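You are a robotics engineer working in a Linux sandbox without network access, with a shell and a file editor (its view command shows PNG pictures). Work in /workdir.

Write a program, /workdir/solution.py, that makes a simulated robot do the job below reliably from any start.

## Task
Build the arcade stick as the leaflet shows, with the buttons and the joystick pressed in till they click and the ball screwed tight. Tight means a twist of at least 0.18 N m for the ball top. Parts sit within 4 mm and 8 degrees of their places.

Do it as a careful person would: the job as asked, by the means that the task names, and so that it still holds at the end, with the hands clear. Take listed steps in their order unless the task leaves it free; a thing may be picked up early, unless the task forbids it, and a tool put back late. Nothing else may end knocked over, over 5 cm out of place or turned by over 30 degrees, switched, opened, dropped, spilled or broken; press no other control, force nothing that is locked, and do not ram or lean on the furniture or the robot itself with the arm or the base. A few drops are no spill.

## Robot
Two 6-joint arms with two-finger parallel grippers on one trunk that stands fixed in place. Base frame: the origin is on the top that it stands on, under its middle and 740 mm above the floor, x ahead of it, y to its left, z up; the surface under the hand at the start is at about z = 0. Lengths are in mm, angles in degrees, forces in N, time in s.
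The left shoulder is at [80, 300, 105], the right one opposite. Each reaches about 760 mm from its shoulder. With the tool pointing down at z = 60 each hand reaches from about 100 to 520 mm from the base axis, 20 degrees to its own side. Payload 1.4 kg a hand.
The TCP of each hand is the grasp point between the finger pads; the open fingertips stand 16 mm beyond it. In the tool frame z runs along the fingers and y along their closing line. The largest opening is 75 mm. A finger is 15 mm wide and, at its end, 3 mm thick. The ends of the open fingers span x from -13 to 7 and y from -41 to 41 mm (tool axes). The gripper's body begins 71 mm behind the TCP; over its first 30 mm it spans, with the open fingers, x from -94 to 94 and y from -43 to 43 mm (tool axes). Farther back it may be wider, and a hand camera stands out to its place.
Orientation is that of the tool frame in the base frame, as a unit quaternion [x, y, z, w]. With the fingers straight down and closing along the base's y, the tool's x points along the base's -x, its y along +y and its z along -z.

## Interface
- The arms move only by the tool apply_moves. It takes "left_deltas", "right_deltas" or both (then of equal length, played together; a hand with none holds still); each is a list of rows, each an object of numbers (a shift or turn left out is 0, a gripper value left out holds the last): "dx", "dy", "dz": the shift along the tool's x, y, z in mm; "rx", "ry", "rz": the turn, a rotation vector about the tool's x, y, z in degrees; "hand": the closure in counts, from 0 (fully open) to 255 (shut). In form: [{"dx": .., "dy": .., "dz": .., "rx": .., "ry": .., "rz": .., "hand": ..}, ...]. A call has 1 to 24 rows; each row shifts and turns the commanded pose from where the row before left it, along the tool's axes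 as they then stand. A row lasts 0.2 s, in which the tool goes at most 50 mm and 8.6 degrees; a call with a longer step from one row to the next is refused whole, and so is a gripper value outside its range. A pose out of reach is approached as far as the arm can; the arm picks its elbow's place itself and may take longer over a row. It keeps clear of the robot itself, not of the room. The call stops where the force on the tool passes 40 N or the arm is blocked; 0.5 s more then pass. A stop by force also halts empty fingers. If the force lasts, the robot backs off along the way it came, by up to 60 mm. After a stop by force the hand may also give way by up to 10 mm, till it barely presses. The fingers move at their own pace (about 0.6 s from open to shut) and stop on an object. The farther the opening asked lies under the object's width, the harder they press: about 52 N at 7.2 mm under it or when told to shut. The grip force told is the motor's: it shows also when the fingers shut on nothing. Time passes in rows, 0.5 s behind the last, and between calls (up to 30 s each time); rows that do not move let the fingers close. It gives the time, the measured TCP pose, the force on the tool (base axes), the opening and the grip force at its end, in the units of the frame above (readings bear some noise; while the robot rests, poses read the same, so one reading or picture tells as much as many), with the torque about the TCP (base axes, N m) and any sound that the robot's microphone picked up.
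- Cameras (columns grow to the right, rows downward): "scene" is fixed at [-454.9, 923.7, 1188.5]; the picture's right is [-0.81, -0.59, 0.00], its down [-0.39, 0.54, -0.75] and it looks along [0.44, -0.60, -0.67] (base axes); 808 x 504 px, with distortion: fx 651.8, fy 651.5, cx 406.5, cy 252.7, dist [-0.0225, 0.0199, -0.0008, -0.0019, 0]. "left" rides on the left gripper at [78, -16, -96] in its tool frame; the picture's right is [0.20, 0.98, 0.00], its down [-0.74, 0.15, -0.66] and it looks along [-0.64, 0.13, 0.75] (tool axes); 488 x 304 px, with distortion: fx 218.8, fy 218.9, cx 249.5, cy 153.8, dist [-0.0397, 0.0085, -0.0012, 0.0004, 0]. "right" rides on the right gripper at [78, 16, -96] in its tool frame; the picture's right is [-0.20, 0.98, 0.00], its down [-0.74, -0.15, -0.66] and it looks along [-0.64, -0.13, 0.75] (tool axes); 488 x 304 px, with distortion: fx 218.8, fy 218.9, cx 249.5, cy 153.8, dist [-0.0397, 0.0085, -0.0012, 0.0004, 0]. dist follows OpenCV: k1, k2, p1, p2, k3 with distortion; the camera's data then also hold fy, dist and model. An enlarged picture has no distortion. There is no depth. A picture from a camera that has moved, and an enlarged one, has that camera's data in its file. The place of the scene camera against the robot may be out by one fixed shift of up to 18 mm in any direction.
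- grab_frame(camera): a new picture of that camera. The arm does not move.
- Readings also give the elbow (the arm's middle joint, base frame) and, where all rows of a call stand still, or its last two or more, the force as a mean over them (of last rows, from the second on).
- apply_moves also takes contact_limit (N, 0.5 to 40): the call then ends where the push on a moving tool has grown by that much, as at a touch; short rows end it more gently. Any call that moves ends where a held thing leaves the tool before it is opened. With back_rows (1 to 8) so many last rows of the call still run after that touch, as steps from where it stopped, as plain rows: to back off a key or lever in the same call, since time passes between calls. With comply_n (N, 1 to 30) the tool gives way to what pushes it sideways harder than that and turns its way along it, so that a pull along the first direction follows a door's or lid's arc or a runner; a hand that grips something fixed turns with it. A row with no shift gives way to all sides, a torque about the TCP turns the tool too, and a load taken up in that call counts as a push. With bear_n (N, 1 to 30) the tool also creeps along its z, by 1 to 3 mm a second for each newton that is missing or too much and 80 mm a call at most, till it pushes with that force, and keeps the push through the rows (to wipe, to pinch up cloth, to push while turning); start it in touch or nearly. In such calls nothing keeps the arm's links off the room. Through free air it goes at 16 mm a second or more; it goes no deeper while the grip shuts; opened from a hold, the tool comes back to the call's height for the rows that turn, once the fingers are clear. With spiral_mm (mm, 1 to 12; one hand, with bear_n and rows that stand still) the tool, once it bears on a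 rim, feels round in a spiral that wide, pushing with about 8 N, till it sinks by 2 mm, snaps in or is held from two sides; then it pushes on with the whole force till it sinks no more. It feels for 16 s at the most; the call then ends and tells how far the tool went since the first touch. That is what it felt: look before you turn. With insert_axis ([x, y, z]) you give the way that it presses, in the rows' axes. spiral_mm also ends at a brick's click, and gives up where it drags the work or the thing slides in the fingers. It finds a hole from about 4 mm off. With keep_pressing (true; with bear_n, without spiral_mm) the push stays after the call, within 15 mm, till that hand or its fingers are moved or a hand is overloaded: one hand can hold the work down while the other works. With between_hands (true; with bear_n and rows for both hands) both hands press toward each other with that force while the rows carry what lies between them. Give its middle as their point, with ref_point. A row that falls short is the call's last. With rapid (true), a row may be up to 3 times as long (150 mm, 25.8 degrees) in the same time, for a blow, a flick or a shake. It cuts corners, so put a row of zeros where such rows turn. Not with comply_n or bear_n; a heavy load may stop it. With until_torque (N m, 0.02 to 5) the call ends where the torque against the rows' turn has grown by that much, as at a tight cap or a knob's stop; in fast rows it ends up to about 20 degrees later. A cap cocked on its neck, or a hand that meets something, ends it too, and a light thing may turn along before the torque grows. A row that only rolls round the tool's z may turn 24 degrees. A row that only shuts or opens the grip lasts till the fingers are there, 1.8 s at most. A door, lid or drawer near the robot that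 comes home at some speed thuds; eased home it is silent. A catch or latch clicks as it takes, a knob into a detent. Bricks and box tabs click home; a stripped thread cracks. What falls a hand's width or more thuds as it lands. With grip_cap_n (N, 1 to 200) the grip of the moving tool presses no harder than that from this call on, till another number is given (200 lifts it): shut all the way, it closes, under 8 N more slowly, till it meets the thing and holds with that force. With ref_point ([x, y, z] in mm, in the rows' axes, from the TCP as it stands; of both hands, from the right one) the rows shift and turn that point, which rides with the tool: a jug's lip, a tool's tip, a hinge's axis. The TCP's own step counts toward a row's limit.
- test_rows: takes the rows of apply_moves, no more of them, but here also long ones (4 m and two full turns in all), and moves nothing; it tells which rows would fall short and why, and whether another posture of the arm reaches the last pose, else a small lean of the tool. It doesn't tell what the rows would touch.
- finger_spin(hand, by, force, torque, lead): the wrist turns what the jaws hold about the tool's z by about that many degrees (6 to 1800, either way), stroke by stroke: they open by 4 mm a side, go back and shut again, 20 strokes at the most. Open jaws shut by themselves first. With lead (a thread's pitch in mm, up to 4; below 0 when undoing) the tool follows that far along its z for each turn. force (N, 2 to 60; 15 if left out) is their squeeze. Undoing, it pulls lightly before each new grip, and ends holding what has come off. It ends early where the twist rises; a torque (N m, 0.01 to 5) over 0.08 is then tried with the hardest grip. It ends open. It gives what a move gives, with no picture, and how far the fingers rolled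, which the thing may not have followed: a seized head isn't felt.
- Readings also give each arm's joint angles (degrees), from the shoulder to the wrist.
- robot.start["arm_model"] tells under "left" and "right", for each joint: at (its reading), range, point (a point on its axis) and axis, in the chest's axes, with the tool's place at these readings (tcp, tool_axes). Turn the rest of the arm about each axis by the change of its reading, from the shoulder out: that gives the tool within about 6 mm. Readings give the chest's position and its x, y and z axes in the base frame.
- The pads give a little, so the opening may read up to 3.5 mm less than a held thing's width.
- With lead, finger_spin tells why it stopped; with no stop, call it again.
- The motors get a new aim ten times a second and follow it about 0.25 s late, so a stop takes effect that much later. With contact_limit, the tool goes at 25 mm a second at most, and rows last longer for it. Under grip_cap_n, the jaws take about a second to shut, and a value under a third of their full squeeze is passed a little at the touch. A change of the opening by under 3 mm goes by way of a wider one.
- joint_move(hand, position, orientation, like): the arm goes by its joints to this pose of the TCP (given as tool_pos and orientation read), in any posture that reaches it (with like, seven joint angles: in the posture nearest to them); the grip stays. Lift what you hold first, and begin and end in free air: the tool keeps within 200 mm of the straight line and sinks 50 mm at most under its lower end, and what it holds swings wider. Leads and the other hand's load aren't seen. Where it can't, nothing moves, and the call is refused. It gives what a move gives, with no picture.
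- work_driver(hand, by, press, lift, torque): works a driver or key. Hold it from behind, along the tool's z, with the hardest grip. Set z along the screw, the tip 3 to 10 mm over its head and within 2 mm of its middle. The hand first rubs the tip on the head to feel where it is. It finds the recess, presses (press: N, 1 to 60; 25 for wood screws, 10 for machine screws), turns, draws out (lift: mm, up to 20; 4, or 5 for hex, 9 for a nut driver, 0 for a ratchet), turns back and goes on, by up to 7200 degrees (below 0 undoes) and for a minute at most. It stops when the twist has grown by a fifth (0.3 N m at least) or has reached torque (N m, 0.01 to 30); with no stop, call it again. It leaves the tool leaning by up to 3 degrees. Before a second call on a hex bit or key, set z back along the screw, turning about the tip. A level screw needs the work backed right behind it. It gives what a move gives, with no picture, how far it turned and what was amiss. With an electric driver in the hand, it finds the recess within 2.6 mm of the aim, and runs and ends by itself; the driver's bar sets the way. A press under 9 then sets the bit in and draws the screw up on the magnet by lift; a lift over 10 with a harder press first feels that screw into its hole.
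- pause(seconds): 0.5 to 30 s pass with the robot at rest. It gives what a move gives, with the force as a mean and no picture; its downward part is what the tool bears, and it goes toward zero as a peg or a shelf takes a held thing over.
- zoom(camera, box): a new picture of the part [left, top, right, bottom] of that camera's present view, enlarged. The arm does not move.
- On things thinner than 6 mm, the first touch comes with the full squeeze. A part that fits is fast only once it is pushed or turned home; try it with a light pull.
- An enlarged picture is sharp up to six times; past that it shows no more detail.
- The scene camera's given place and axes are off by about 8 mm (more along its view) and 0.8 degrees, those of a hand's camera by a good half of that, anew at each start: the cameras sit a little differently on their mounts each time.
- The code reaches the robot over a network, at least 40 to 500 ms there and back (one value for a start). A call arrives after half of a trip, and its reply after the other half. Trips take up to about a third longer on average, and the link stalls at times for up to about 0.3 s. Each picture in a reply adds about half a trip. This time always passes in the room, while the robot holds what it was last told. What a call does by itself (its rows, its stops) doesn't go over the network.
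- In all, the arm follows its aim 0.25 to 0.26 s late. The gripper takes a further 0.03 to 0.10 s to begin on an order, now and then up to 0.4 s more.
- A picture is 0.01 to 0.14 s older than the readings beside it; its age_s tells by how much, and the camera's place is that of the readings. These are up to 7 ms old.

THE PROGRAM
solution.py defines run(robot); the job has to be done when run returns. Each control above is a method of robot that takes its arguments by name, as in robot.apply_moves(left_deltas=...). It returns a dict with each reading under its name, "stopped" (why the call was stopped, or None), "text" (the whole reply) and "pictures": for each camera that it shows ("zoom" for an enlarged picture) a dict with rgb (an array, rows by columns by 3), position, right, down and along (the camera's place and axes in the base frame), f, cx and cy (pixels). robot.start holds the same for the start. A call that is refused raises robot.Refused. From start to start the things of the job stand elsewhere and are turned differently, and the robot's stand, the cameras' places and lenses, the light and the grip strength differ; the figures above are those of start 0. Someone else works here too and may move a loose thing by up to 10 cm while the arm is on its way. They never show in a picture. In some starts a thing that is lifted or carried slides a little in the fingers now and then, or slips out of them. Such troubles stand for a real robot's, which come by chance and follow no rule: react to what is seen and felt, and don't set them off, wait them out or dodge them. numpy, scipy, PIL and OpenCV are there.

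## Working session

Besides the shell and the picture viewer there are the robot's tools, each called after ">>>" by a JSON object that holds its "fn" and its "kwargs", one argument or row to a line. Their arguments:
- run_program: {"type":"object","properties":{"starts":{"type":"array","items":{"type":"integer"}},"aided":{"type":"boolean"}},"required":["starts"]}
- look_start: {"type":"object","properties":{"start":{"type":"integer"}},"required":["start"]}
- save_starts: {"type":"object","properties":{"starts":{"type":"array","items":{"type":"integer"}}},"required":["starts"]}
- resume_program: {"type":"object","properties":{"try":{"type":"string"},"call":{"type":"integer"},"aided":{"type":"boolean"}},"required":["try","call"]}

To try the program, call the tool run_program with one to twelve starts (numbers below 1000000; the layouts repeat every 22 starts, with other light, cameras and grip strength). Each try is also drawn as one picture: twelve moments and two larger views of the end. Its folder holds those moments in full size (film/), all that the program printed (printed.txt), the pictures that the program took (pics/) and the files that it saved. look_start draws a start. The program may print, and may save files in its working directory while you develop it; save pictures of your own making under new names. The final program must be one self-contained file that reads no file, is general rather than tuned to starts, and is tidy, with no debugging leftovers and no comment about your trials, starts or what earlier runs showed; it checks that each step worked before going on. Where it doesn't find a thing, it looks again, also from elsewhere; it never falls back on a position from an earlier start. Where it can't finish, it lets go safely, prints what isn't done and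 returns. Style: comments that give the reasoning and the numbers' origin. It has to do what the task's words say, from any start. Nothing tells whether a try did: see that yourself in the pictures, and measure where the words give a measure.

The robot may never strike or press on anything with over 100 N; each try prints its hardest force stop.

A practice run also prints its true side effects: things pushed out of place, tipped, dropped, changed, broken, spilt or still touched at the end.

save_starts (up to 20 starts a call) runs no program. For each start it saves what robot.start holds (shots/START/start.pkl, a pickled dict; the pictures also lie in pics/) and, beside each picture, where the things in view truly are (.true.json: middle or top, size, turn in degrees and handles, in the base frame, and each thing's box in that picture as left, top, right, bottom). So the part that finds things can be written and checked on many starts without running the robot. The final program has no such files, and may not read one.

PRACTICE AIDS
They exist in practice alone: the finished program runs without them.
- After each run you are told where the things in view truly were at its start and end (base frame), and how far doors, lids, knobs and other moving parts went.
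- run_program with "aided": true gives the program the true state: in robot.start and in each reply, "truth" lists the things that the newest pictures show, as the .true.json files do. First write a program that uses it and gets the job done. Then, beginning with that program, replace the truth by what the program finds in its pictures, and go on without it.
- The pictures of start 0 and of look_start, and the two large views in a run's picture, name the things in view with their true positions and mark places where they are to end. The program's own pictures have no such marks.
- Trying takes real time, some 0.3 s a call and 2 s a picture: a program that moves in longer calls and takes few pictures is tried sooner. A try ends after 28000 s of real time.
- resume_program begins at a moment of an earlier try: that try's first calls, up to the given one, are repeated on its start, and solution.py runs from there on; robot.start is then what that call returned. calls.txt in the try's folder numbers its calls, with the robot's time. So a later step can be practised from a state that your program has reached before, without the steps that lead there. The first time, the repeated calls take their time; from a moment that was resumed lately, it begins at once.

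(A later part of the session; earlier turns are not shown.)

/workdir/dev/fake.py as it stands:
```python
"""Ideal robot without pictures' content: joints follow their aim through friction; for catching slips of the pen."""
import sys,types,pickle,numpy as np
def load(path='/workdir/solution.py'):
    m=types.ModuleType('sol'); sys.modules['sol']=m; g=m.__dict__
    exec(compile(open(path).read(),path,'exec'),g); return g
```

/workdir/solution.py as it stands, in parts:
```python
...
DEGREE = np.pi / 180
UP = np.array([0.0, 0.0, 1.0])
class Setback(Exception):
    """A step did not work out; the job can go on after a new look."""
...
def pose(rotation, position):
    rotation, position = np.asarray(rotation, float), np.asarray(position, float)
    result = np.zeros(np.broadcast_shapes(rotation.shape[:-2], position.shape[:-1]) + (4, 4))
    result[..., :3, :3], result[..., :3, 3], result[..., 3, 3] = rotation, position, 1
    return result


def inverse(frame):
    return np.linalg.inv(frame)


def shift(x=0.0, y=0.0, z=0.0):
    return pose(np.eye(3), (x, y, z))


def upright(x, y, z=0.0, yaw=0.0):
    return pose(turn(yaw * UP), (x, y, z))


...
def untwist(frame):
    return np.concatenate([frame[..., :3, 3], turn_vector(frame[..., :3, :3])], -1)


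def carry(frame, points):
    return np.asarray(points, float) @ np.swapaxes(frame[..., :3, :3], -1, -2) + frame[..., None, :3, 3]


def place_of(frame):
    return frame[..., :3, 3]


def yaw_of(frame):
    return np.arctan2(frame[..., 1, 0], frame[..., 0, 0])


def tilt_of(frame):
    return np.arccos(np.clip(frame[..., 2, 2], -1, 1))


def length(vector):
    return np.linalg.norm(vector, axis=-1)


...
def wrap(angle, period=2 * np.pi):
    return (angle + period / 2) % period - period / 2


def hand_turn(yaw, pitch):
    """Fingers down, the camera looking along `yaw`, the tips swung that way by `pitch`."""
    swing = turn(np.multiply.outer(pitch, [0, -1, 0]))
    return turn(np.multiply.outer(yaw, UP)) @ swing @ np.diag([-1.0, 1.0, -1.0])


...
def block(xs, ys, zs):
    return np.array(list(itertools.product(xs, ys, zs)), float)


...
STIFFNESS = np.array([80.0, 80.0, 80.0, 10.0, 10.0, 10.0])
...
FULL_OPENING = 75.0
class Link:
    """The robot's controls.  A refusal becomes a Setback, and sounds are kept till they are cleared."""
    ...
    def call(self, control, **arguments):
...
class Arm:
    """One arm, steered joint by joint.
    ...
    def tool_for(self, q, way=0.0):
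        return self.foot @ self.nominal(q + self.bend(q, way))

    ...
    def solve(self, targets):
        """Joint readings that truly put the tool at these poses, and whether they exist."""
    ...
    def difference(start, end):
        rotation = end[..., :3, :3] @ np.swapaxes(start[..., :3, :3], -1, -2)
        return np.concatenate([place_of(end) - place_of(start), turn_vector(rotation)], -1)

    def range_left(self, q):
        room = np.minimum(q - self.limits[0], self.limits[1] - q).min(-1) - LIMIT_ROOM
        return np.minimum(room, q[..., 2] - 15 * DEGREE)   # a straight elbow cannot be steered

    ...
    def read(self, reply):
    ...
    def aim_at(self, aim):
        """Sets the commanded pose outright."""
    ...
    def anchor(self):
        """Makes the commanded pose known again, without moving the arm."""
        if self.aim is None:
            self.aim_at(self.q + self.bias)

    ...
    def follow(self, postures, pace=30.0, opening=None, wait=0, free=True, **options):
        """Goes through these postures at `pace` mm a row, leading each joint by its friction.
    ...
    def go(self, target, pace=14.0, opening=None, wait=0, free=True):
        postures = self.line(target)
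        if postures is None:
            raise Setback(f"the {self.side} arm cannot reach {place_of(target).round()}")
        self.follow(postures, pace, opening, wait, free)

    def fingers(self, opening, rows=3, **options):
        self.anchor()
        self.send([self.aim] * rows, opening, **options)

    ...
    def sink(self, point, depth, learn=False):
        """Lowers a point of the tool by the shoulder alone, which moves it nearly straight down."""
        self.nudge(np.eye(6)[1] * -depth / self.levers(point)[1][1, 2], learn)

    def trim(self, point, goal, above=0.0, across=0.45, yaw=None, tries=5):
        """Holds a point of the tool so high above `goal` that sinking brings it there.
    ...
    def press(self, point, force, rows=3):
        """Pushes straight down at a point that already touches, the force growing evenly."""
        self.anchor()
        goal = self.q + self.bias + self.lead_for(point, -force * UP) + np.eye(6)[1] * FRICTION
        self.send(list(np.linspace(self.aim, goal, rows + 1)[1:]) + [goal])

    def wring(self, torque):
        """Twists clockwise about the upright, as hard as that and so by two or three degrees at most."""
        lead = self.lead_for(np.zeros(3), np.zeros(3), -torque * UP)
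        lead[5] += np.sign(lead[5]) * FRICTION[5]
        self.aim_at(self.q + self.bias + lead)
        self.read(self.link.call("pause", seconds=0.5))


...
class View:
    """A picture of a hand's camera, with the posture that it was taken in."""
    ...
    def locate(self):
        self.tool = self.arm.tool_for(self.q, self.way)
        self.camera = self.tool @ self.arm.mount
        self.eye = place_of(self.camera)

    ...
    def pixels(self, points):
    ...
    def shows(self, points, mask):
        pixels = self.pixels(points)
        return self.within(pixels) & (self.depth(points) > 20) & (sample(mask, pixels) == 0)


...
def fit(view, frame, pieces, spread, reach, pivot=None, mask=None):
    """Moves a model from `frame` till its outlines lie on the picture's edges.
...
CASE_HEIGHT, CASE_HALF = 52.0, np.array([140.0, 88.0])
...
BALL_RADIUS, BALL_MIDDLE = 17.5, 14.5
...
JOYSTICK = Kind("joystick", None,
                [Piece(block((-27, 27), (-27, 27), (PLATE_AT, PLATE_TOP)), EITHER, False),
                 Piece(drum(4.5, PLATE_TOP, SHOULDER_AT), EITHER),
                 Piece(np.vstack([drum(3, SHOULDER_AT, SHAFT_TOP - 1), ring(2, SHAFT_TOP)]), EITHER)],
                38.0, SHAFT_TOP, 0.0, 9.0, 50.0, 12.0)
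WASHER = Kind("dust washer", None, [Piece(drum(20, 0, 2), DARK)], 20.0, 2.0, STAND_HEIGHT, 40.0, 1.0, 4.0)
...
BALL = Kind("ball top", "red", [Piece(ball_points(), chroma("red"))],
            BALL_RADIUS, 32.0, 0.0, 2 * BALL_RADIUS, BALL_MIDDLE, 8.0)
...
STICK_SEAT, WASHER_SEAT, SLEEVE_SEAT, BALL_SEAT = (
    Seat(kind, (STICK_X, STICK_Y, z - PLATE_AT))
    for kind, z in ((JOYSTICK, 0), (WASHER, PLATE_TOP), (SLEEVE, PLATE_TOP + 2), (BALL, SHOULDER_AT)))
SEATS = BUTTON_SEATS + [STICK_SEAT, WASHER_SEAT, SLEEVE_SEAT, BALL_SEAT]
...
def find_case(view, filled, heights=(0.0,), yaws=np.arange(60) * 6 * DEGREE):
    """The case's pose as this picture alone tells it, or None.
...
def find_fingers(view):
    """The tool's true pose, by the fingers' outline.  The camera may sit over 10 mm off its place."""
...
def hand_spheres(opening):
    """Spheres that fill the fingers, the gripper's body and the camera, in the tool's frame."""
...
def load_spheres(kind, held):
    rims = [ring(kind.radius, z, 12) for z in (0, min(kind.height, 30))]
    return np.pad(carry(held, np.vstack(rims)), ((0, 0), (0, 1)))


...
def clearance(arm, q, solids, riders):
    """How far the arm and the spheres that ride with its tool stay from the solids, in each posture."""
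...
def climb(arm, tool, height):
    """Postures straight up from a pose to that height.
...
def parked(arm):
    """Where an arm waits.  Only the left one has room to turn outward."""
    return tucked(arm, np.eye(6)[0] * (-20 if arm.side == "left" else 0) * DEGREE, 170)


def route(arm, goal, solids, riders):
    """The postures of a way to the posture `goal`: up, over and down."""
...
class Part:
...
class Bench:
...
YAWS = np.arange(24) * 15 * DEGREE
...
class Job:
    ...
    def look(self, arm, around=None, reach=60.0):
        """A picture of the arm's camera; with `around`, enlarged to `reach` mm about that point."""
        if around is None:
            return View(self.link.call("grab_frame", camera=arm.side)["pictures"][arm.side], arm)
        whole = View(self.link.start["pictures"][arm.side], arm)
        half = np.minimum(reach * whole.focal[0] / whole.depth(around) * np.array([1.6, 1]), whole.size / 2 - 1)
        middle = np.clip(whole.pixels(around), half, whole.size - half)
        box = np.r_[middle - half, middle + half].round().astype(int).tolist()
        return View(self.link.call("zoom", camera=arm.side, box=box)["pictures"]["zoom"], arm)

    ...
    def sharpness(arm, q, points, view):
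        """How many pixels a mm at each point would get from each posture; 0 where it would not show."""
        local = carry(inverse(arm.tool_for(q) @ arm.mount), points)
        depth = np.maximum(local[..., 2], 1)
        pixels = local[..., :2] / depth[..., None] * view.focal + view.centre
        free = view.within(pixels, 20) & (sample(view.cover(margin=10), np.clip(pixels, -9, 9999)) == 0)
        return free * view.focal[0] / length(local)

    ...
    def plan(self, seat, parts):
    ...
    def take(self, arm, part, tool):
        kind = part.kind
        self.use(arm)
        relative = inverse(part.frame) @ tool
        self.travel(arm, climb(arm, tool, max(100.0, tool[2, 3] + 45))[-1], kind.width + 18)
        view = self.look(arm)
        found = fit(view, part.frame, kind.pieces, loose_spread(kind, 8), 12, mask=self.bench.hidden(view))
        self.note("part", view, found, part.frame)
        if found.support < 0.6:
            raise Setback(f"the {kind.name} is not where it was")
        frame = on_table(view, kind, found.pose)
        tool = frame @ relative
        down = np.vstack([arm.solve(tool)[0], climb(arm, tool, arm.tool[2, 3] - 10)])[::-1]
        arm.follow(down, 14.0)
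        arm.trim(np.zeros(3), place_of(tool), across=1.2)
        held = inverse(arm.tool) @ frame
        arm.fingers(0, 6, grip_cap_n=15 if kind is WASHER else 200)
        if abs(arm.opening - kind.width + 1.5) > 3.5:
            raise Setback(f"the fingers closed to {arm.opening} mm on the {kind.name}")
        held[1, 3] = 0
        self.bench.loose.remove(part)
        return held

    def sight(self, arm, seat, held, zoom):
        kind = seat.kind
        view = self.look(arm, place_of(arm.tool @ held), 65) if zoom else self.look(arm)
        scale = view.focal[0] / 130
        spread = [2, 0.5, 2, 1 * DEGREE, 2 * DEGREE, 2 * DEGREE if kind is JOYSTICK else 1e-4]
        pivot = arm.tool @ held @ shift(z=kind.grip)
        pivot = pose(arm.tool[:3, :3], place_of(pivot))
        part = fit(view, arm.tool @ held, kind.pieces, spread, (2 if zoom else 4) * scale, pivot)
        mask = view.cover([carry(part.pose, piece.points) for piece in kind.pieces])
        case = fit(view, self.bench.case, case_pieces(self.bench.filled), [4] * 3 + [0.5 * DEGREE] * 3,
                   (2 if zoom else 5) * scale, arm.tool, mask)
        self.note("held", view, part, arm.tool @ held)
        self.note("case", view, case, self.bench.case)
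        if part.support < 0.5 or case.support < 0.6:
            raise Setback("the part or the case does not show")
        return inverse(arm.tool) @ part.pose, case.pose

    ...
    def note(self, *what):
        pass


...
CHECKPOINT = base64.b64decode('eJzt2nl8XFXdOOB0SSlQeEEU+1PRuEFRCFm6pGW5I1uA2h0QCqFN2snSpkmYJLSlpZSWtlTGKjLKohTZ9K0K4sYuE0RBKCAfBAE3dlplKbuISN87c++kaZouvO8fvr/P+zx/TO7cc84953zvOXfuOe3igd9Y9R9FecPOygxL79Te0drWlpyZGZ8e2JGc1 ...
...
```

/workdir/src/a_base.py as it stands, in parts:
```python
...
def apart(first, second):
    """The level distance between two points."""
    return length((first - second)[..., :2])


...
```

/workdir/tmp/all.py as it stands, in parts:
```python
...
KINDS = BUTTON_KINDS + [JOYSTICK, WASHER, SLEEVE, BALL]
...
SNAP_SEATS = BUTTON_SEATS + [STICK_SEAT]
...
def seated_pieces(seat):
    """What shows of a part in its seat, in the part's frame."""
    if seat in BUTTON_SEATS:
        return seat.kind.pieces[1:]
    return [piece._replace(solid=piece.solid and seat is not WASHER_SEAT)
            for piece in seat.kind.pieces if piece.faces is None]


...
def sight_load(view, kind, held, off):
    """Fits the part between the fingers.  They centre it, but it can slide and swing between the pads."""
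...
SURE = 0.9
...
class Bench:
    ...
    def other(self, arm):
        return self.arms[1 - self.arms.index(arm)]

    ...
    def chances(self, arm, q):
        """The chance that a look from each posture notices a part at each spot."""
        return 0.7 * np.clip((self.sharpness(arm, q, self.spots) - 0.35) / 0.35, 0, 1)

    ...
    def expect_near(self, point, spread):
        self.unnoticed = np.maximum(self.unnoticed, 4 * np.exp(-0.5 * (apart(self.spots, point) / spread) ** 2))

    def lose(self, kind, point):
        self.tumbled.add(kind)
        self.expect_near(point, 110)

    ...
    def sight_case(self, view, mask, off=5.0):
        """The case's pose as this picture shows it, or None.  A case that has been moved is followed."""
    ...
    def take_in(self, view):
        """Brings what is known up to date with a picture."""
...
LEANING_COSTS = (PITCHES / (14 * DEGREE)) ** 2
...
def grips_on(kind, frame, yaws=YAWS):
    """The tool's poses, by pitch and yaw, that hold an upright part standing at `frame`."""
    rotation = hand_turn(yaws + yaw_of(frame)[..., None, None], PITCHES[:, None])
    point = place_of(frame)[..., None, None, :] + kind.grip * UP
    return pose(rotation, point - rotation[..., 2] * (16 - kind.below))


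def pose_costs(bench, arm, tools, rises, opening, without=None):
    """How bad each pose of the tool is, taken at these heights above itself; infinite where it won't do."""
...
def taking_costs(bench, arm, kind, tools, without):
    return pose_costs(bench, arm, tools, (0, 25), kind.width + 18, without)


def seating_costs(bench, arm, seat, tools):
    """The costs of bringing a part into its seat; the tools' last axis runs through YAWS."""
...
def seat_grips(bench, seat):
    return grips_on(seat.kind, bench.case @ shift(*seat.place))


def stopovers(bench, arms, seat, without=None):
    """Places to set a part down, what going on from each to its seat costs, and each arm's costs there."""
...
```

```bash
cd /workdir
cat > src/i_scout.py <<'E'
# ---------------------------------------------------------------- getting about and looking

Load = namedtuple("Load", "kind held")   # `held` is the part's pose in the tool's frame


class Scout:
    """Moves the arms through free air, one at a time, and finds out where things are."""

    def __init__(self, robot):
        self.link = Link(robot)
        self.arms = [Arm(self.link, side) for side in ("left", "right")]
        self.bench = Bench(self.arms)
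        self.arm, self.load = self.arms[0], None
        self.calibrated = []

    def riders(self, opening):
        spheres = hand_spheres(opening)
        return np.vstack([spheres, load_spheres(*self.load)]) if self.load else spheres

    def travel(self, goal, opening=None):
        arm = self.arm
        solids = self.bench.solids(arm, max(arm.tool[0, 3], arm.tool_for(goal)[0, 3]))
        arm.follow(route(arm, goal, solids, self.riders(max(arm.opening, opening or 0))), 32.0, opening)

    def hover(self, tool, rise, opening=None):
        """Travels to so high above a pose of the tool."""
        postures = climb(self.arm, tool, tool[2, 3] + rise)
        if not len(postures):
            raise Setback(f"the {self.arm.side} arm cannot get above {place_of(tool).round()}")
        self.travel(postures[-1], opening)

    def lift(self, rise, opening=None, wait=0):
        arm = self.arm
        arm.follow(np.vstack([arm.q, climb(arm, arm.tool, arm.tool[2, 3] + rise)]), 10.0, opening, wait)

    def park(self):
        if np.abs(self.arm.q - parked(self.arm)).max() > 5 * DEGREE:
            self.travel(parked(self.arm))

    def use(self, arm):
        if arm is not self.arm:
            self.park()
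            self.arm = arm

    def look(self, around=None, reach=65.0):
        """A picture of the hand's camera; with `around`, enlarged to `reach` mm about that point."""
        arm = self.arm
        if around is None:
            return View(self.link.call("grab_frame", camera=arm.side)["pictures"][arm.side], arm)
        whole = View(self.link.start["pictures"][arm.side], arm)
        half = np.minimum(reach * whole.sharpness(around) * np.array([1.6, 1]), whole.size / 2 - 1)
        middle = np.clip(whole.pixels(around), half, whole.size - half)
        box = np.r_[middle - half, middle + half].round().astype(int).tolist()
        return View(self.link.call("zoom", camera=arm.side, box=box)["pictures"]["zoom"], arm)

    def cover(self, view):
        """What the arms and the load hide."""
        bodies = Part(self.load.kind, view.tool @ self.load.held, SURE).bodies if self.load else []
        return self.bench.cover(view, *bodies)

    def viewpoints(self, arm):
        """Free postures to look from, high enough for an arm that is not calibrated yet."""
        spots = block((180, 260, 340), (140, 175), (4, 14, 28))   # reach, height and pitch
        targets = pose(hand_turn(0, spots[:, 2] * DEGREE), arm.base * [1, 1, 0] + np.insert(spots[:, :2], 1, 0, 1))
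        bent, found = arm.solve(targets)
        turns = block(np.arange(-80, 101, 20), (-14, 0, 14), np.arange(-105, 106, 35)) * DEGREE
        q = np.repeat(bent[found], len(turns), 0)
        q[:, [0, 4, 5]] = np.tile(turns + [0, 90 * DEGREE, 0], (found.sum(), 1))
        return q[clearance(arm, q, self.bench.solids(arm, 0), self.riders(FULL_OPENING)) > 30]

    # ---- the case, and the arms' errors

    def case_worth(self, arm, q, case):
        marks = carry(case, [(*seat.place[:2], 0) for seat in SNAP_SEATS] + [(-120, 60, 0), (-60, 60, 0)])
        return np.minimum(self.bench.sharpness(arm, q, marks), 0.8).mean(1)

    def case_views(self, count):
        """Pictures of where the case is thought to be, from postures that differ as much as they can."""
        arm, bench = self.arm, self.bench
        options, used = self.viewpoints(arm), []
        for number in range(count):
            # Till it has been seen, the table in front of the arm is searched from left to right.
            case = upright(300, -100 - 150 * (number % 3), CASE_HEIGHT) if bench.case is None else bench.case
            worth = self.case_worth(arm, options, case)
            good = options[worth >= (0.75 if used else 0.97) * worth.max()]
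            novelty = np.min([length((good - q) * [1, 1, 1, 1, 1.5, 0.5]) for q in used + [arm.q]], 0)
            used.append(good[novelty.argmax() if used else novelty.argmin()])
            try:
                self.travel(used[-1], None if self.load else FULL_OPENING)
            except Setback:
                continue
            yield self.look()

    def sightings_of_case(self, wanted, views):
        sightings = []
        for view in self.case_views(wanted + 5):
            views.append(view)
            found = find_case(view, 0, view.cover(), (-20, 0, 20))
            if found:
                sightings.append((view, found))
                self.bench.case = upright(*found.pose[:2, 3], CASE_HEIGHT, yaw_of(found.pose))
            if len(sightings) == wanted:
                break
        return sightings

    def calibrate(self):
        """Finds the cameras' mounts by the fingers, and the arms' errors by the case seen from many postures."""
        bench, (left, right), fingers, views = self.bench, self.arms, [], []
        for self.arm in self.arms:
            view = self.look(place_of(self.arm.tool), 50)
            fingers.append((view, find_fingers(view)))
            self.arm.mount = inverse(fingers[-1][1].pose) @ view.camera
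        self.arm = left
        for _ in range(3):
            self.use(right)
            sightings = self.sightings_of_case(6, views)
            if len(sightings) < 3:
                continue
            # The left arm is left out where the case, and so its parts, are too far for it to see well.
            if self.case_worth(left, self.viewpoints(left), bench.case).max() > 0.45:
                self.use(left)
                sightings += self.sightings_of_case(6, views)
                # One more look by the first arm shows whether the case has been moved meanwhile.
                self.use(right)
                sightings += self.sightings_of_case(1, views)
            bench.case, misfits = calibrate(self.arms, sightings, fingers)
            misfits = np.array([misfits[view] for view, _ in sightings])
            self.note("misfits", misfits, len(views), [found.support for _, found in fingers])  # dev
            self.calibrated = [arm for arm in self.arms if sum(view.arm is arm for view, _ in sightings) >= 3]
            if misfits[-1] < 3 and (misfits > 3).sum() < 2:
                break
        if not self.calibrated:
            raise Setback("the case was not found")
        bench.case_known, case = True, bench.case
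        for view in views:
            if view.arm in self.calibrated:
                view.locate()
                bench.take_in(view)
                bench.unnoticed *= 1 - bench.chances(view.arm, view.q[None])[0]
        bench.case, bench.case_known = case, True

    def find_case_again(self):
        for arm in [self.arm] if self.load else sorted(self.calibrated, key=lambda arm: arm is not self.arm):
            self.use(arm)
            for view in self.case_views(6):
                self.bench.sight_case(view, self.cover(view))
                if self.bench.case_known:
                    return
        raise Setback("the case was not found again")

    # ---- the parts

    def survey(self, *closely):
        """Takes in what shows from here, and looks closely at these parts and all doubtful ones."""
        bench, view = self.bench, self.look()
        bench.take_in(view)
        if not bench.case_known:
            raise Setback("the case is not where it was")
        mask = self.cover(view)
        for part in list(bench.loose):
            wanted = any(apart(part.middle, other.middle) < 22 for other in closely)
            doubtful = part.sharpness < SURE and view.sharpness(part.middle) > 0.45
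            if part in bench.loose and (wanted or doubtful) and view.shows(part.middle[None], mask)[0]:
                part.sharpness += 0.1   # so a part that shows badly is not looked at for ever
                bench.take_in(self.look(part.middle))

    def search(self, satisfied, looks):
        """Looks round, each time from where most is to be gained, till `satisfied` tells so."""
        bench = self.bench
        for _ in range(looks):
            if satisfied():
                break
            choices = []
            for arm in self.calibrated:
                q = self.viewpoints(arm)
                # A look costs about as much time as turning a joint by 2 rad, a change of arms as much again.
                effort = 2 + np.abs(q - arm.q).max(1) + 2 * (arm is not self.arm)
                gains = bench.gains(arm, q) / effort
                choices.append((gains.max(), arm, q[gains.argmax()]))
            gain, arm, q = max(choices, key=lambda choice: choice[0])
            self.note("search", arm.side, round(gain, 2), len(bench.loose))  # dev
            bench.unnoticed *= 1 - bench.chances(arm, q[None])[0]
            self.use(arm)
            self.travel(q, FULL_OPENING)
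            self.survey()
        return satisfied()
E
cat > src/j_job.py <<'E'
# ---------------------------------------------------------------- the job

TIP = np.array([0.0, 0.0, 16.0])    # between the fingertips, in the tool's frame
FIRM, WASHER_GRIP, TURNING_GRIP = 200, 30, 15   # caps on the grip; 200 lifts the cap
# The ball has to bear 0.18 N m.  The joints' friction leaves the twist in doubt by about 0.1.
TIGHT = 0.4
# Where a blocked part is tried next, from the place that the picture gives.
DITHER = np.array([(0, 0, 0), (0, 0, 0), (1.3, 0, 0), (-0.7, 1.2, 0), (-0.7, -1.2, 0)])


class Job(Scout):
    def build(self):
        """Goes through the leaflet's steps; returns the seats that are not done."""
        done = 0
        try:
            self.calibrate()
            for seat in SEATS:
                self.persist(seat)
                done += 1
                checkpoint(self, "seat")  # dev
        except Setback as setback:
            print(f"Giving up: {setback}.")
        self.withdraw()
        return SEATS[done:]

    def persist(self, seat):
        for setbacks in range(8):
            try:
                if setbacks:
                    self.recover(seat, setbacks)
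                if seat not in SEATS[:self.bench.filled]:
                    if not self.load:
                        self.fetch(seat)
                    self.insert(seat)
                return self.fasten(seat)
            except Setback as setback:
                print(f"The {seat.kind.name}: {setback}.")
                self.note("SETBACK")  # dev
        raise Setback(f"the {seat.kind.name} could not be fitted")

    def holds(self, kind):
        """The pads give, so the opening reads up to 3.5 mm less than the part's width."""
        return -5 < self.arm.opening - kind.width < 2

    def let_go(self, rise):
        self.load = None
        self.lift(rise, min(self.arm.opening + 10, FULL_OPENING), 2)

    def recover(self, seat, setbacks):
        """Gets the hand into free air, and what is known back in line with what is there."""
        arm, bench = self.arm, self.bench
        if self.load and not self.holds(self.load.kind):
            bench.lose(self.load.kind, place_of(arm.tool))
            # Lost over its seat, it may have fallen in; the check of the seat will tell.
            bench.filled += apart(place_of(arm.tool), carry(bench.case, [seat.place])[0]) < 20
            self.load = None
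        if self.load:
            self.lift(30)
        else:
            self.let_go(30)
        if not bench.case_known:
            self.find_case_again()
        if self.load and setbacks % 2 == 0:
            self.put_down(seat)

    def withdraw(self):
        """Sets down what is still held and takes both hands away from the work."""
        try:
            if self.load and self.holds(self.load.kind):
                self.put_down(SEATS[self.bench.filled])
            self.let_go(20)
            headings = np.array([0, -20, 20, 40, 60])[:, None] * np.eye(6)[0] * DEGREE
            self.use(self.arms[1])
            options = parked(self.arm) + headings
            room = clearance(self.arm, options, self.bench.solids(self.arm, 0), hand_spheres(FULL_OPENING))
            self.travel(options[room.argmax()])
        except Setback as setback:
            print(f"The hands could not be taken away: {setback}.")

    # ---- taking a part

    def fetch(self, seat):
        """Takes up a part for this seat, by way of a stopover where no single grip will do."""
        bench, kind = self.bench, seat.kind
        if not bench.filled:
            self.search(bench.complete, 8)
        for _ in range(3):
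            if not self.search(lambda: bench.parts(kind), 12):
                bench.tumbled.add(kind)
                bench.expect_near(place_of(bench.case), 250)
                raise Setback("it was not found")
            chosen = plan(bench, self.calibrated, seat)
            self.note("---", kind.name, chosen.arm.side, round(chosen.cost, 1), chosen.direct, chosen.part.middle, "pitch", round(180 - tilt_of(chosen.tool) / DEGREE))  # dev
            self.use(chosen.arm)
            self.take(chosen.part, chosen.tool)
            if chosen.direct:
                return
            self.put_down(seat)
        raise Setback("no grip brings it to its seat")

    def take(self, known, tool):
        arm, bench, kind = self.arm, self.bench, known.kind
        middle = known.middle
        self.hover(tool, max(100 - tool[2, 3], 55), kind.width + 18)
        self.survey(known)
        parts = [part for part in bench.parts(kind) if length(part.middle - middle) < 10]
        if not parts:
            raise Setback("it is not where it was")
        part, = parts
        tool = shift(*(part.middle - middle)) @ tool
        self.note("seen", part.middle - middle, round(part.sharpness, 1))  # dev
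        arm.follow(np.vstack([arm.solve(tool)[0], climb(arm, tool, arm.tool[2, 3] - 10)])[::-1], 14.0)
        arm.trim(np.zeros(3), place_of(tool), across=1.5)
        held = inverse(arm.tool) @ part.frame
        arm.fingers(0, 6, grip_cap_n=WASHER_GRIP if kind is WASHER else FIRM)
        self.note("gripped", Arm.difference(tool, arm.tool), arm.opening)  # dev
        if not self.holds(kind):
            raise Setback(f"the fingers closed to {arm.opening} mm")
        bench.loose.remove(part)
        self.load = Load(kind, shift(y=-carry(held, [kind.grip * UP])[0, 1]) @ held)

    def see_load(self, view, off):
        kind, held = self.load
        found = sight_load(view, kind, held, off)
        self.note("held", view, found, view.tool @ held)  # dev
        if not self.holds(kind) or found.support < 0.5:
            raise Setback("it does not show between the fingers")
        self.load = Load(kind, inverse(view.tool) @ found.pose)

    def put_down(self, seat):
        """Stands the load on the table, where it can best be taken again for its seat."""
        arm, bench, kind = self.arm, self.bench, self.load.kind
        frames, onward, _ = stopovers(bench, self.calibrated, seat)
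        frames = frames[:, None] @ upright(0, 0, 0, YAWS)
        costs = taking_costs(bench, arm, kind, frames @ inverse(self.load.held), None) + np.minimum(onward, 50)[:, None]
        if costs.min(initial=np.inf) == np.inf:
            raise Setback("there is no place to set it down")
        frame = frames[np.unravel_index(costs.argmin(), costs.shape)]
        self.hover(frame @ inverse(self.load.held), 70)
        self.see_load(self.look(), 4)
        tool = frame @ inverse(self.load.held)
        # The washer has to fall the last bit, since the fingertips reach below it.
        tool[2, 3] += max(0, 1 - carry(tool, [TIP])[0, 2])
        arm.go(shift(z=10) @ tool)
        arm.go(shift(z=-1) @ tool, 4.0, free=False)
        bench.loose.append(Part(kind, upright(*(arm.tool @ self.load.held)[:2, 3], 0, yaw_of(frame)), SURE))
        self.note("put down", place_of(arm.tool @ self.load.held))  # dev
        self.let_go(40)

    # ---- bringing it into its seat

    def see_case(self, view, off):
        """The case as seen from here, which is what counts for aiming from here."""
        before = self.bench.case
        case = self.bench.sight_case(view, self.cover(view), off)
        if case is None:
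            self.bench.case_known = False
            raise Setback("the case does not show")
        self.note("case", Arm.difference(before, case))  # dev
        if apart(place_of(case), place_of(before)) > 15 or abs(wrap(yaw_of(case) - yaw_of(before))) > 6 * DEGREE:
            raise Setback("the case has been moved")
        return case

    def insert(self, seat):
        arm, bench, kind = self.arm, self.bench, seat.kind
        homes = upright(*seat.place, YAWS)
        costs = seating_costs(bench, arm, seat, bench.case @ homes @ inverse(self.load.held))
        if kind is JOYSTICK:
            costs[np.arange(len(YAWS)) % 6 > 0] = np.inf
        if costs.min() == np.inf:
            raise Setback("as it is held, it cannot be brought to its seat")
        home = homes[costs.argmin()]
        self.hover(bench.case @ home @ inverse(self.load.held), seat.entry + 20)
        view = self.look()
        self.see_load(view, 4)
        case = self.see_case(view, 5)
        self.link.heard = ""

        def offset():
            return untwist(inverse(case @ home) @ arm.tool @ self.load.held)

        for dither in DITHER:
            if length(offset()[:2]) > 4 or length(offset()[3:5]) > 4 * DEGREE or not 2 < offset()[2] - seat.entry < 9:
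                arm.go(case @ home @ shift(z=seat.entry + 5) @ inverse(self.load.held), 8.0)
            view = self.look(place_of(arm.tool @ self.load.held))
            self.see_load(view, 2)
            case = self.see_case(view, 3)
            foot, tool = place_of(self.load.held), case @ home @ inverse(self.load.held)
            self.note("seen", offset())  # dev
            arm.trim(foot, carry(case @ home, [dither + seat.rim * UP])[0], seat.entry + 3.5 - seat.rim, 0.7,
                     np.arctan2(-tool[0, 1], tool[1, 1]) if kind is JOYSTICK else None)
            self.note("trimmed", offset())  # dev
            # Stopped by a rim, the soft arm presses with about half a newton for each mm that is left.
            arm.sink(foot, offset()[2] - max(seat.stop, seat.entry - 12))
            self.note("sunk", offset())  # dev
            if self.catches(case @ home) if kind is BALL else offset()[2] < seat.entry - 4.5:
                break
            arm.sink(foot, offset()[2] - seat.entry - 5)
        else:
            raise Setback("it does not go in")
        if kind is JOYSTICK:
            arm.go(case @ home @ shift(z=seat.stop) @ inverse(self.load.held), 5.0, free=False)
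        bench.filled += 1
        self.let_go(35 if kind in (JOYSTICK, BALL) else 22)

    # ---- making it fast

    def check_seat(self, seat):
        """Looks from above whether the part is in its seat; returns the seat's pose as seen from there."""
        bench, kind = self.bench, seat.kind
        top = carry(bench.case, [seat.place])[0] + kind.height * UP
        if apart(place_of(self.arm.tool), top) > 25:
            tools = seat_grips(bench, seat)
            costs = np.array([pose_costs(bench, arm, tools, (seat.stop, 40), kind.width + 7) + LEANING_COSTS[:, None]
                              for arm in self.calibrated])
            number, *best = np.unravel_index(costs.argmin(), costs.shape)
            self.use(self.calibrated[number])
            self.hover(tools[tuple(best)], 50, kind.width + 10)
            self.see_case(self.look(), 5)
        view = self.look(top)
        home = self.see_case(view, 5) @ shift(*seat.place)
        spread = [1, 1, 3] + [1 * DEGREE] * 3
        found = fit(view, home @ shift(z=2), seated_pieces(seat), spread, 3 * view.sharpness(top))
        self.note("seated", view, found, home)  # dev
        if found.support > 0.55:
            return home
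        bench.filled -= 1
        hanging = fit(view, home @ shift(z=seat.rim), kind.pieces, spread, 3 * view.sharpness(top))
        if hanging.support > 0.6:
            bench.loose.append(Part(kind, hanging.pose, SURE))
        else:
            bench.lose(kind, top)
        raise Setback("it is not in its seat")

    def fasten(self, seat):
        home = self.check_seat(seat)
        if seat is BALL_SEAT:
            self.screw(home)
            self.check_seat(seat)
        elif seat in SNAP_SEATS and "snap" not in self.link.heard:
            self.press_home(seat, home)

    def press_home(self, seat, home):
        """A button is pressed with the shut fingertips, the joystick by its shaft; the catches take 6 to 12 N."""
        arm, is_stick = self.arm, seat is STICK_SEAT
        contact = place_of(home) + (JOYSTICK.grip - JOYSTICK.below + 2 if is_stick else seat.kind.height) * UP
        rotation = arm.tool[:3, :3]
        arm.go(pose(rotation, contact - rotation @ TIP), 6.0, 25 if is_stick else 0, 3, free=False)
        if is_stick:
            arm.fingers(0, 4, grip_cap_n=FIRM)
        for force in (8, 11, 14, 18):
            if "snap" not in self.link.heard:
                arm.press(TIP, force)
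                self.note("pressed", np.r_[carry(arm.tool, [TIP])[0] - contact, 0, 0, 0], force)  # dev
        arm.aim = None
        self.lift(40, 25, 2) if is_stick else self.lift(15)
        if "snap" not in self.link.heard:
            raise Setback("it has not clicked")

    # ---- the ball

    def sweep(self, arm, frame, held):
        """Postures that turn a held part clockwise about its axis, 5 degrees each, and which of them will do."""
        q, found = arm.solve(frame @ upright(0, 0, 0, -np.arange(72) * 5 * DEGREE) @ inverse(held))
        room = clearance(arm, q, self.bench.solids(arm, 0), hand_spheres(BALL.width + 25))
        return q, found & (arm.range_left(q) > 2 * DEGREE) & (q[:, 2] > 28 * DEGREE) & (room > 2)

    def stroke(self, postures):
        """Turns the ball through these postures, or till it resists.  Returns how far the hand has turned."""
        arm = self.arm
        try:
            arm.follow(postures, 38.0, free=False, until_torque=0.12)
        except Setback as stop:
            self.note("stroke", stop)  # dev
            arm.anchor()
        return np.abs(postures - arm.q).sum(1).argmin()

    def catches(self, home):
        """Whether the ball, set on the stud, takes the thread: it is turned on and then pulled lightly."""
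        arm, held = self.arm, self.load.held
        depth = (arm.tool @ held)[2, 3] - home[2, 3]
        q, good = self.sweep(arm, home @ shift(z=min(depth, 5.0) - 1), held)
        reached = self.stroke(q[:max(2, np.append(good, False).argmin())])
        before = arm.tool[2, 3]
        arm.sink(place_of(held), -6)
        risen = arm.tool[2, 3] - before
        self.note("pulled", reached * 5, "rose", risen, arm.force)  # dev
        if risen < 3 and self.holds(BALL):
            arm.aim_at(arm.q + arm.bias)
            return True
        return False

    def longest_stroke(self, home):
        best = (-np.inf,)
        for arm in self.calibrated:
            # The wrist's dead sector points at the arm's base; the sweep begins there.
            away = np.arctan2(*(place_of(home) - arm.base)[1::-1])
            frame = upright(*place_of(home), away + np.pi)
            for tool, leaning in zip(grips_on(BALL, frame, np.zeros(1))[:, 0], LEANING_COSTS):
                q, good = self.sweep(arm, frame, inverse(tool) @ frame)
                numbers = np.flatnonzero(good)
                run = max(np.split(numbers, np.flatnonzero(np.diff(numbers) > 1) + 1), key=len)
                worth = len(run) - 2 * leaning + 5 * (arm is self.arm)
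                if len(run) > 10 and worth > best[0]:
                    best = (worth, arm, q[run], carry(inverse(tool), [place_of(frame) + BALL_MIDDLE * UP])[0])
        if len(best) == 1:
            raise Setback("no hand can turn it")
        return best[1:]

    def screw(self, home):
        """Turns the ball down stroke by stroke, about six and a half turns, till it is tight."""
        home = home @ shift(z=2.5)   # halfway down the thread
        arm, q, middle = self.longest_stroke(home)
        if arm is not self.arm:
            self.use(arm)
            self.hover(arm.tool_for(q[len(q) // 2]), 50, BALL.width + 25)
            home = self.see_case(self.look(), 5) @ shift(*BALL_SEAT.place) @ shift(z=2.5)
            arm, q, middle = self.longest_stroke(home)
        self.hover(arm.tool_for(q[0]), 35, BALL.width + 25)
        arm.go(arm.tool_for(q[0]))
        turned = 0
        while turned < 9 * 72:
            arm.aim_at(arm.aim)
            arm.trim(middle, place_of(home) + BALL_MIDDLE * UP, across=0.9)
            arm.fingers(0, 4, grip_cap_n=TURNING_GRIP)
            if not self.holds(BALL):
                raise Setback("the fingers have missed it")
            reached = self.stroke(q)
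            turned += max(reached, 10)
            self.note("stroke", np.r_[carry(arm.tool, [middle])[0] - place_of(home) - BALL_MIDDLE * UP, 0, 0, 0], reached * 5, turned * 5, arm.torque, arm.opening)  # dev
            if (reached < len(q) - 2 or turned > 5 * 72) and self.tighten():
                return self.let_go(40)
            reached = np.abs(q - arm.q).sum(1).argmin()
            arm.follow(q[reached::-1], 38.0, BALL.width + 25, 2)
        raise Setback("it does not get tight")

    def tighten(self):
        """Twists the ball with a firm grip, again and again; tight, it stops giving way."""
        arm, free = self.arm, TIGHT / STIFFNESS[5]
        arm.fingers(0, 3, grip_cap_n=FIRM)
        for _ in range(12):
            before = arm.tool
            arm.wring(TIGHT)
            gave = -yaw_of(arm.tool @ inverse(before))
            self.note("wrung", round(gave / DEGREE, 2), arm.torque, arm.opening)  # dev
            if gave < 0.15 * free or gave > 0.8 * free:
                break
        arm.aim_at(arm.q + arm.bias)
        return gave < 0.15 * free and self.holds(BALL)


def run(robot):
    undone = Job(robot).build()
    print("Not done: " + ", ".join(seat.kind.name for seat in undone) if undone else "The arcade stick is built.")
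E
cat > src/z_dev.py <<'E'


# ================================================================ development only
import base64, io, pickle, sys, time, traceback, zlib
np.set_printoptions(precision=1, suppress=True, linewidth=220)


class Log:
    def __init__(s, robot, start=None):
        s.r = robot; s.start = start or robot.start; s.Refused = robot.Refused; s.calls = []; s.t = 0; s.truth = {}; s.base = 0

    def __getattr__(s, n):
        def f(**k):
            try:
                r = getattr(s.r, n)(**k)
            except s.r.Refused as e:
                s.calls.append((n, k, str(e))); raise
            s.t = r.get('time_s', s.t)
            c = dict(r)
            if 'pictures' in c:
                c['pictures'] = {a: dict(p, rgb=cv2.imencode('.png', np.ascontiguousarray(p['rgb']))[1]) for a, p in c['pictures'].items() if n in ('zoom', 'grab_frame')}
            s.calls.append((n, k, c))
            snd = [l for l in r['text'].split('\n') if not l.startswith(('time_s', 'left_', 'right_', 'chest', 'taken', 'truth')) and 'allow a turn' not in l]
            if n not in ('zoom', 'grab_frame') and (snd or r['stopped']):
                print(f'   [{s.base + len(s.calls)}] {n}:', ' | '.join(snd)[:200])
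            return r
        return f

    def save(s):
        pickle.dump((s.start, s.calls), open('log.pkl', 'wb'))


def shared(robot):
    g = globals()
    table = {n: g[n] for n in g if isinstance(g[n], type) and g[n].__module__ == Job.__module__}
    table.update({k.name: k for k in KINDS}, robot=robot)
    return table


def dump_state(job, extra=None):
    names = {id(v): k for k, v in shared(job.link.robot).items()}

    class P(pickle.Pickler):
        def persistent_id(s, o):
            return names.get(id(o), 'none' if isinstance(o, View) else None)
    f = io.BytesIO()
    start = {k: v for k, v in job.link.robot.start.items() if k != 'pictures'}
    start['pictures'] = {k: dict(p, rgb=np.zeros_like(p['rgb']) + 128) for k, p in job.link.robot.start['pictures'].items() if k != 'scene'}
    keep = job.link.start; job.link.start = start
    P(f).dump((start, job, extra, job.link.robot.base + len(job.link.robot.calls)))
    job.link.start = keep
    return zlib.compress(f.getvalue())


def load_state(robot, data):
    table = shared(robot)

    class U(pickle.Unpickler):
        def persistent_load(s, k):
            return table.get(k)
    robot.start, job, extra, robot.base = U(io.BytesIO(zlib.decompress(data))).load()
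    return job, extra


def checkpoint(job, name, extra=None):
    n = job.link.robot.base + len(job.link.robot.calls)
    open(f'ck_{n:04d}_{name}.bin', 'wb').write(dump_state(job, extra))


def dev_note(self, what, *a):
    head = f'{self.link.robot.t:6.1f} [{self.link.robot.base + len(self.link.robot.calls)}] {what}'
    if a and isinstance(a[0], View):
        v, f, was = a
        d = Arm.difference(was, f.pose)
        print(head, '%.2f n %d' % (f.support, f.count), d * [1, 1, 1, 57.3, 57.3, 57.3])
    elif a and np.shape(a[0]) == (6,):
        print(head, a[0] * [1, 1, 1, 57.3, 57.3, 57.3], *a[1:], 'F', self.arm.force)
    else:
        print(head, *a)


Scout.note = dev_note
E
cat > dev/build.py <<'E'
import glob,sys,base64
src='\n\n'.join(open(f).read().strip('\n')+'\n' for f in sorted(glob.glob('/workdir/src/[a-y]_*.py')))
if len(sys.argv)>1 and sys.argv[1]!='final':
    src+=open('/workdir/src/z_dev.py').read()
    ck=base64.b64encode(open(sys.argv[2],'rb').read()).decode() if len(sys.argv)>2 else ''
    src+='\nCHECKPOINT = base64.b64decode(%r)\n'%ck+open(sys.argv[1]).read()
else:
    src=''.join(l for l in src.splitlines(True) if not l.rstrip().endswith('# dev'))
open('/workdir/solution.py','w').write(src)
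compile(src,'solution.py','exec')
E
cat > dev/main.py <<'E'
real_run = run
def run(robot):
    robot = Log(robot); t0 = time.process_time()
    try:
        real_run(robot)
    except Exception:
        traceback.print_exc(file=sys.stdout)
    finally:
        print('cpu', round(time.process_time() - t0)); robot.save()
E
cat > dev/m4.py <<'E'
def old_state(robot):
    old, extra = load_state(robot, CHECKPOINT)
    job = Job(robot)
    for a, o in zip(job.arms, old.arms):
        a.__dict__.update({k: v for k, v in o.__dict__.items() if k != 'robot'})
    b = job.bench; b.case, b.filled, b.case_known = old.bench.case, old.bench.filled, True
    b.loose = [Part(p.kind, p.frame, 1.0) for p in old.bench.loose]; b.unnoticed *= 0.1
    job.calibrated = job.arms
    return job

def tell(job, name, what=''):
    r = job.link.call('grab_frame', camera=job.arm.side)
    for t in r.get('truth', []):
        if name in t['name'] or 'case' in t['name']:
            print('      true', what, t['name'], t['centre'], t['yaw'], t['tilt'], t['foot_top_z'])

real_tighten = Job.tighten
def tighten(job):
    tell(job, 'ball')
    ok = real_tighten(job)
    tell(job, 'ball')
    if ok:
        arm = job.arm
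        for torque in (0.5, 0.5, 0.6, 0.6, 0.7, 0.7, 0.8, 0.8, 1.0, 1.0, 1.2, 1.2, 1.5, 1.5):
            before = arm.tool; arm.wring(torque)
            print('more', torque, round(-yaw_of(arm.tool @ inverse(before)) / DEGREE, 2), np.round(arm.torque, 2).tolist(), arm.opening); tell(job, 'ball')
            if 'crack' in job.link.heard: break
    return ok
Job.tighten = tighten

def run(robot):
    robot = Log(robot)
    try:
        job = old_state(robot)
        for seat in SEATS[job.bench.filled:]:
            job.fetch(seat); job.insert(seat); checkpoint(job, 'in'); tell(job, seat.kind.name); job.fasten(seat)
        job.withdraw()
    except Exception:
        traceback.print_exc(file=sys.stdout)
    finally:
        robot.save()
E
python3 dev/build.py dev/main.py; python3 -m pyflakes solution.py 2>/dev/null | head; cat dev/fake.py; ls tmp/*.py
```

```text
"""Ideal robot without pictures' content: joints follow their aim through friction; for catching slips of the pen."""
import sys,types,pickle,numpy as np
def load(path='/workdir/solution.py'):
    m=types.ModuleType('sol'); sys.modules['sol']=m; g=m.__dict__
    exec(compile(open(path).read(),path,'exec'),g); return g
tmp/a1.py
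tmp/a2.py
tmp/a3.py
tmp/a4.py
tmp/a5.py
tmp/a6.py
tmp/a7.py
tmp/a8.py
tmp/a9.py
tmp/all.py
tmp/casem.py
tmp/d1.py
tmp/h_job_old.py
tmp/k1.py
tmp/lay.py
tmp/m.py
tmp/m1.py
tmp/mont.py
tmp/plans.py
tmp/q.py
tmp/r.py
tmp/t1.py
tmp/t2.py
tmp/t3.py
tmp/t4.py
tmp/x.py
tmp/y.py
```

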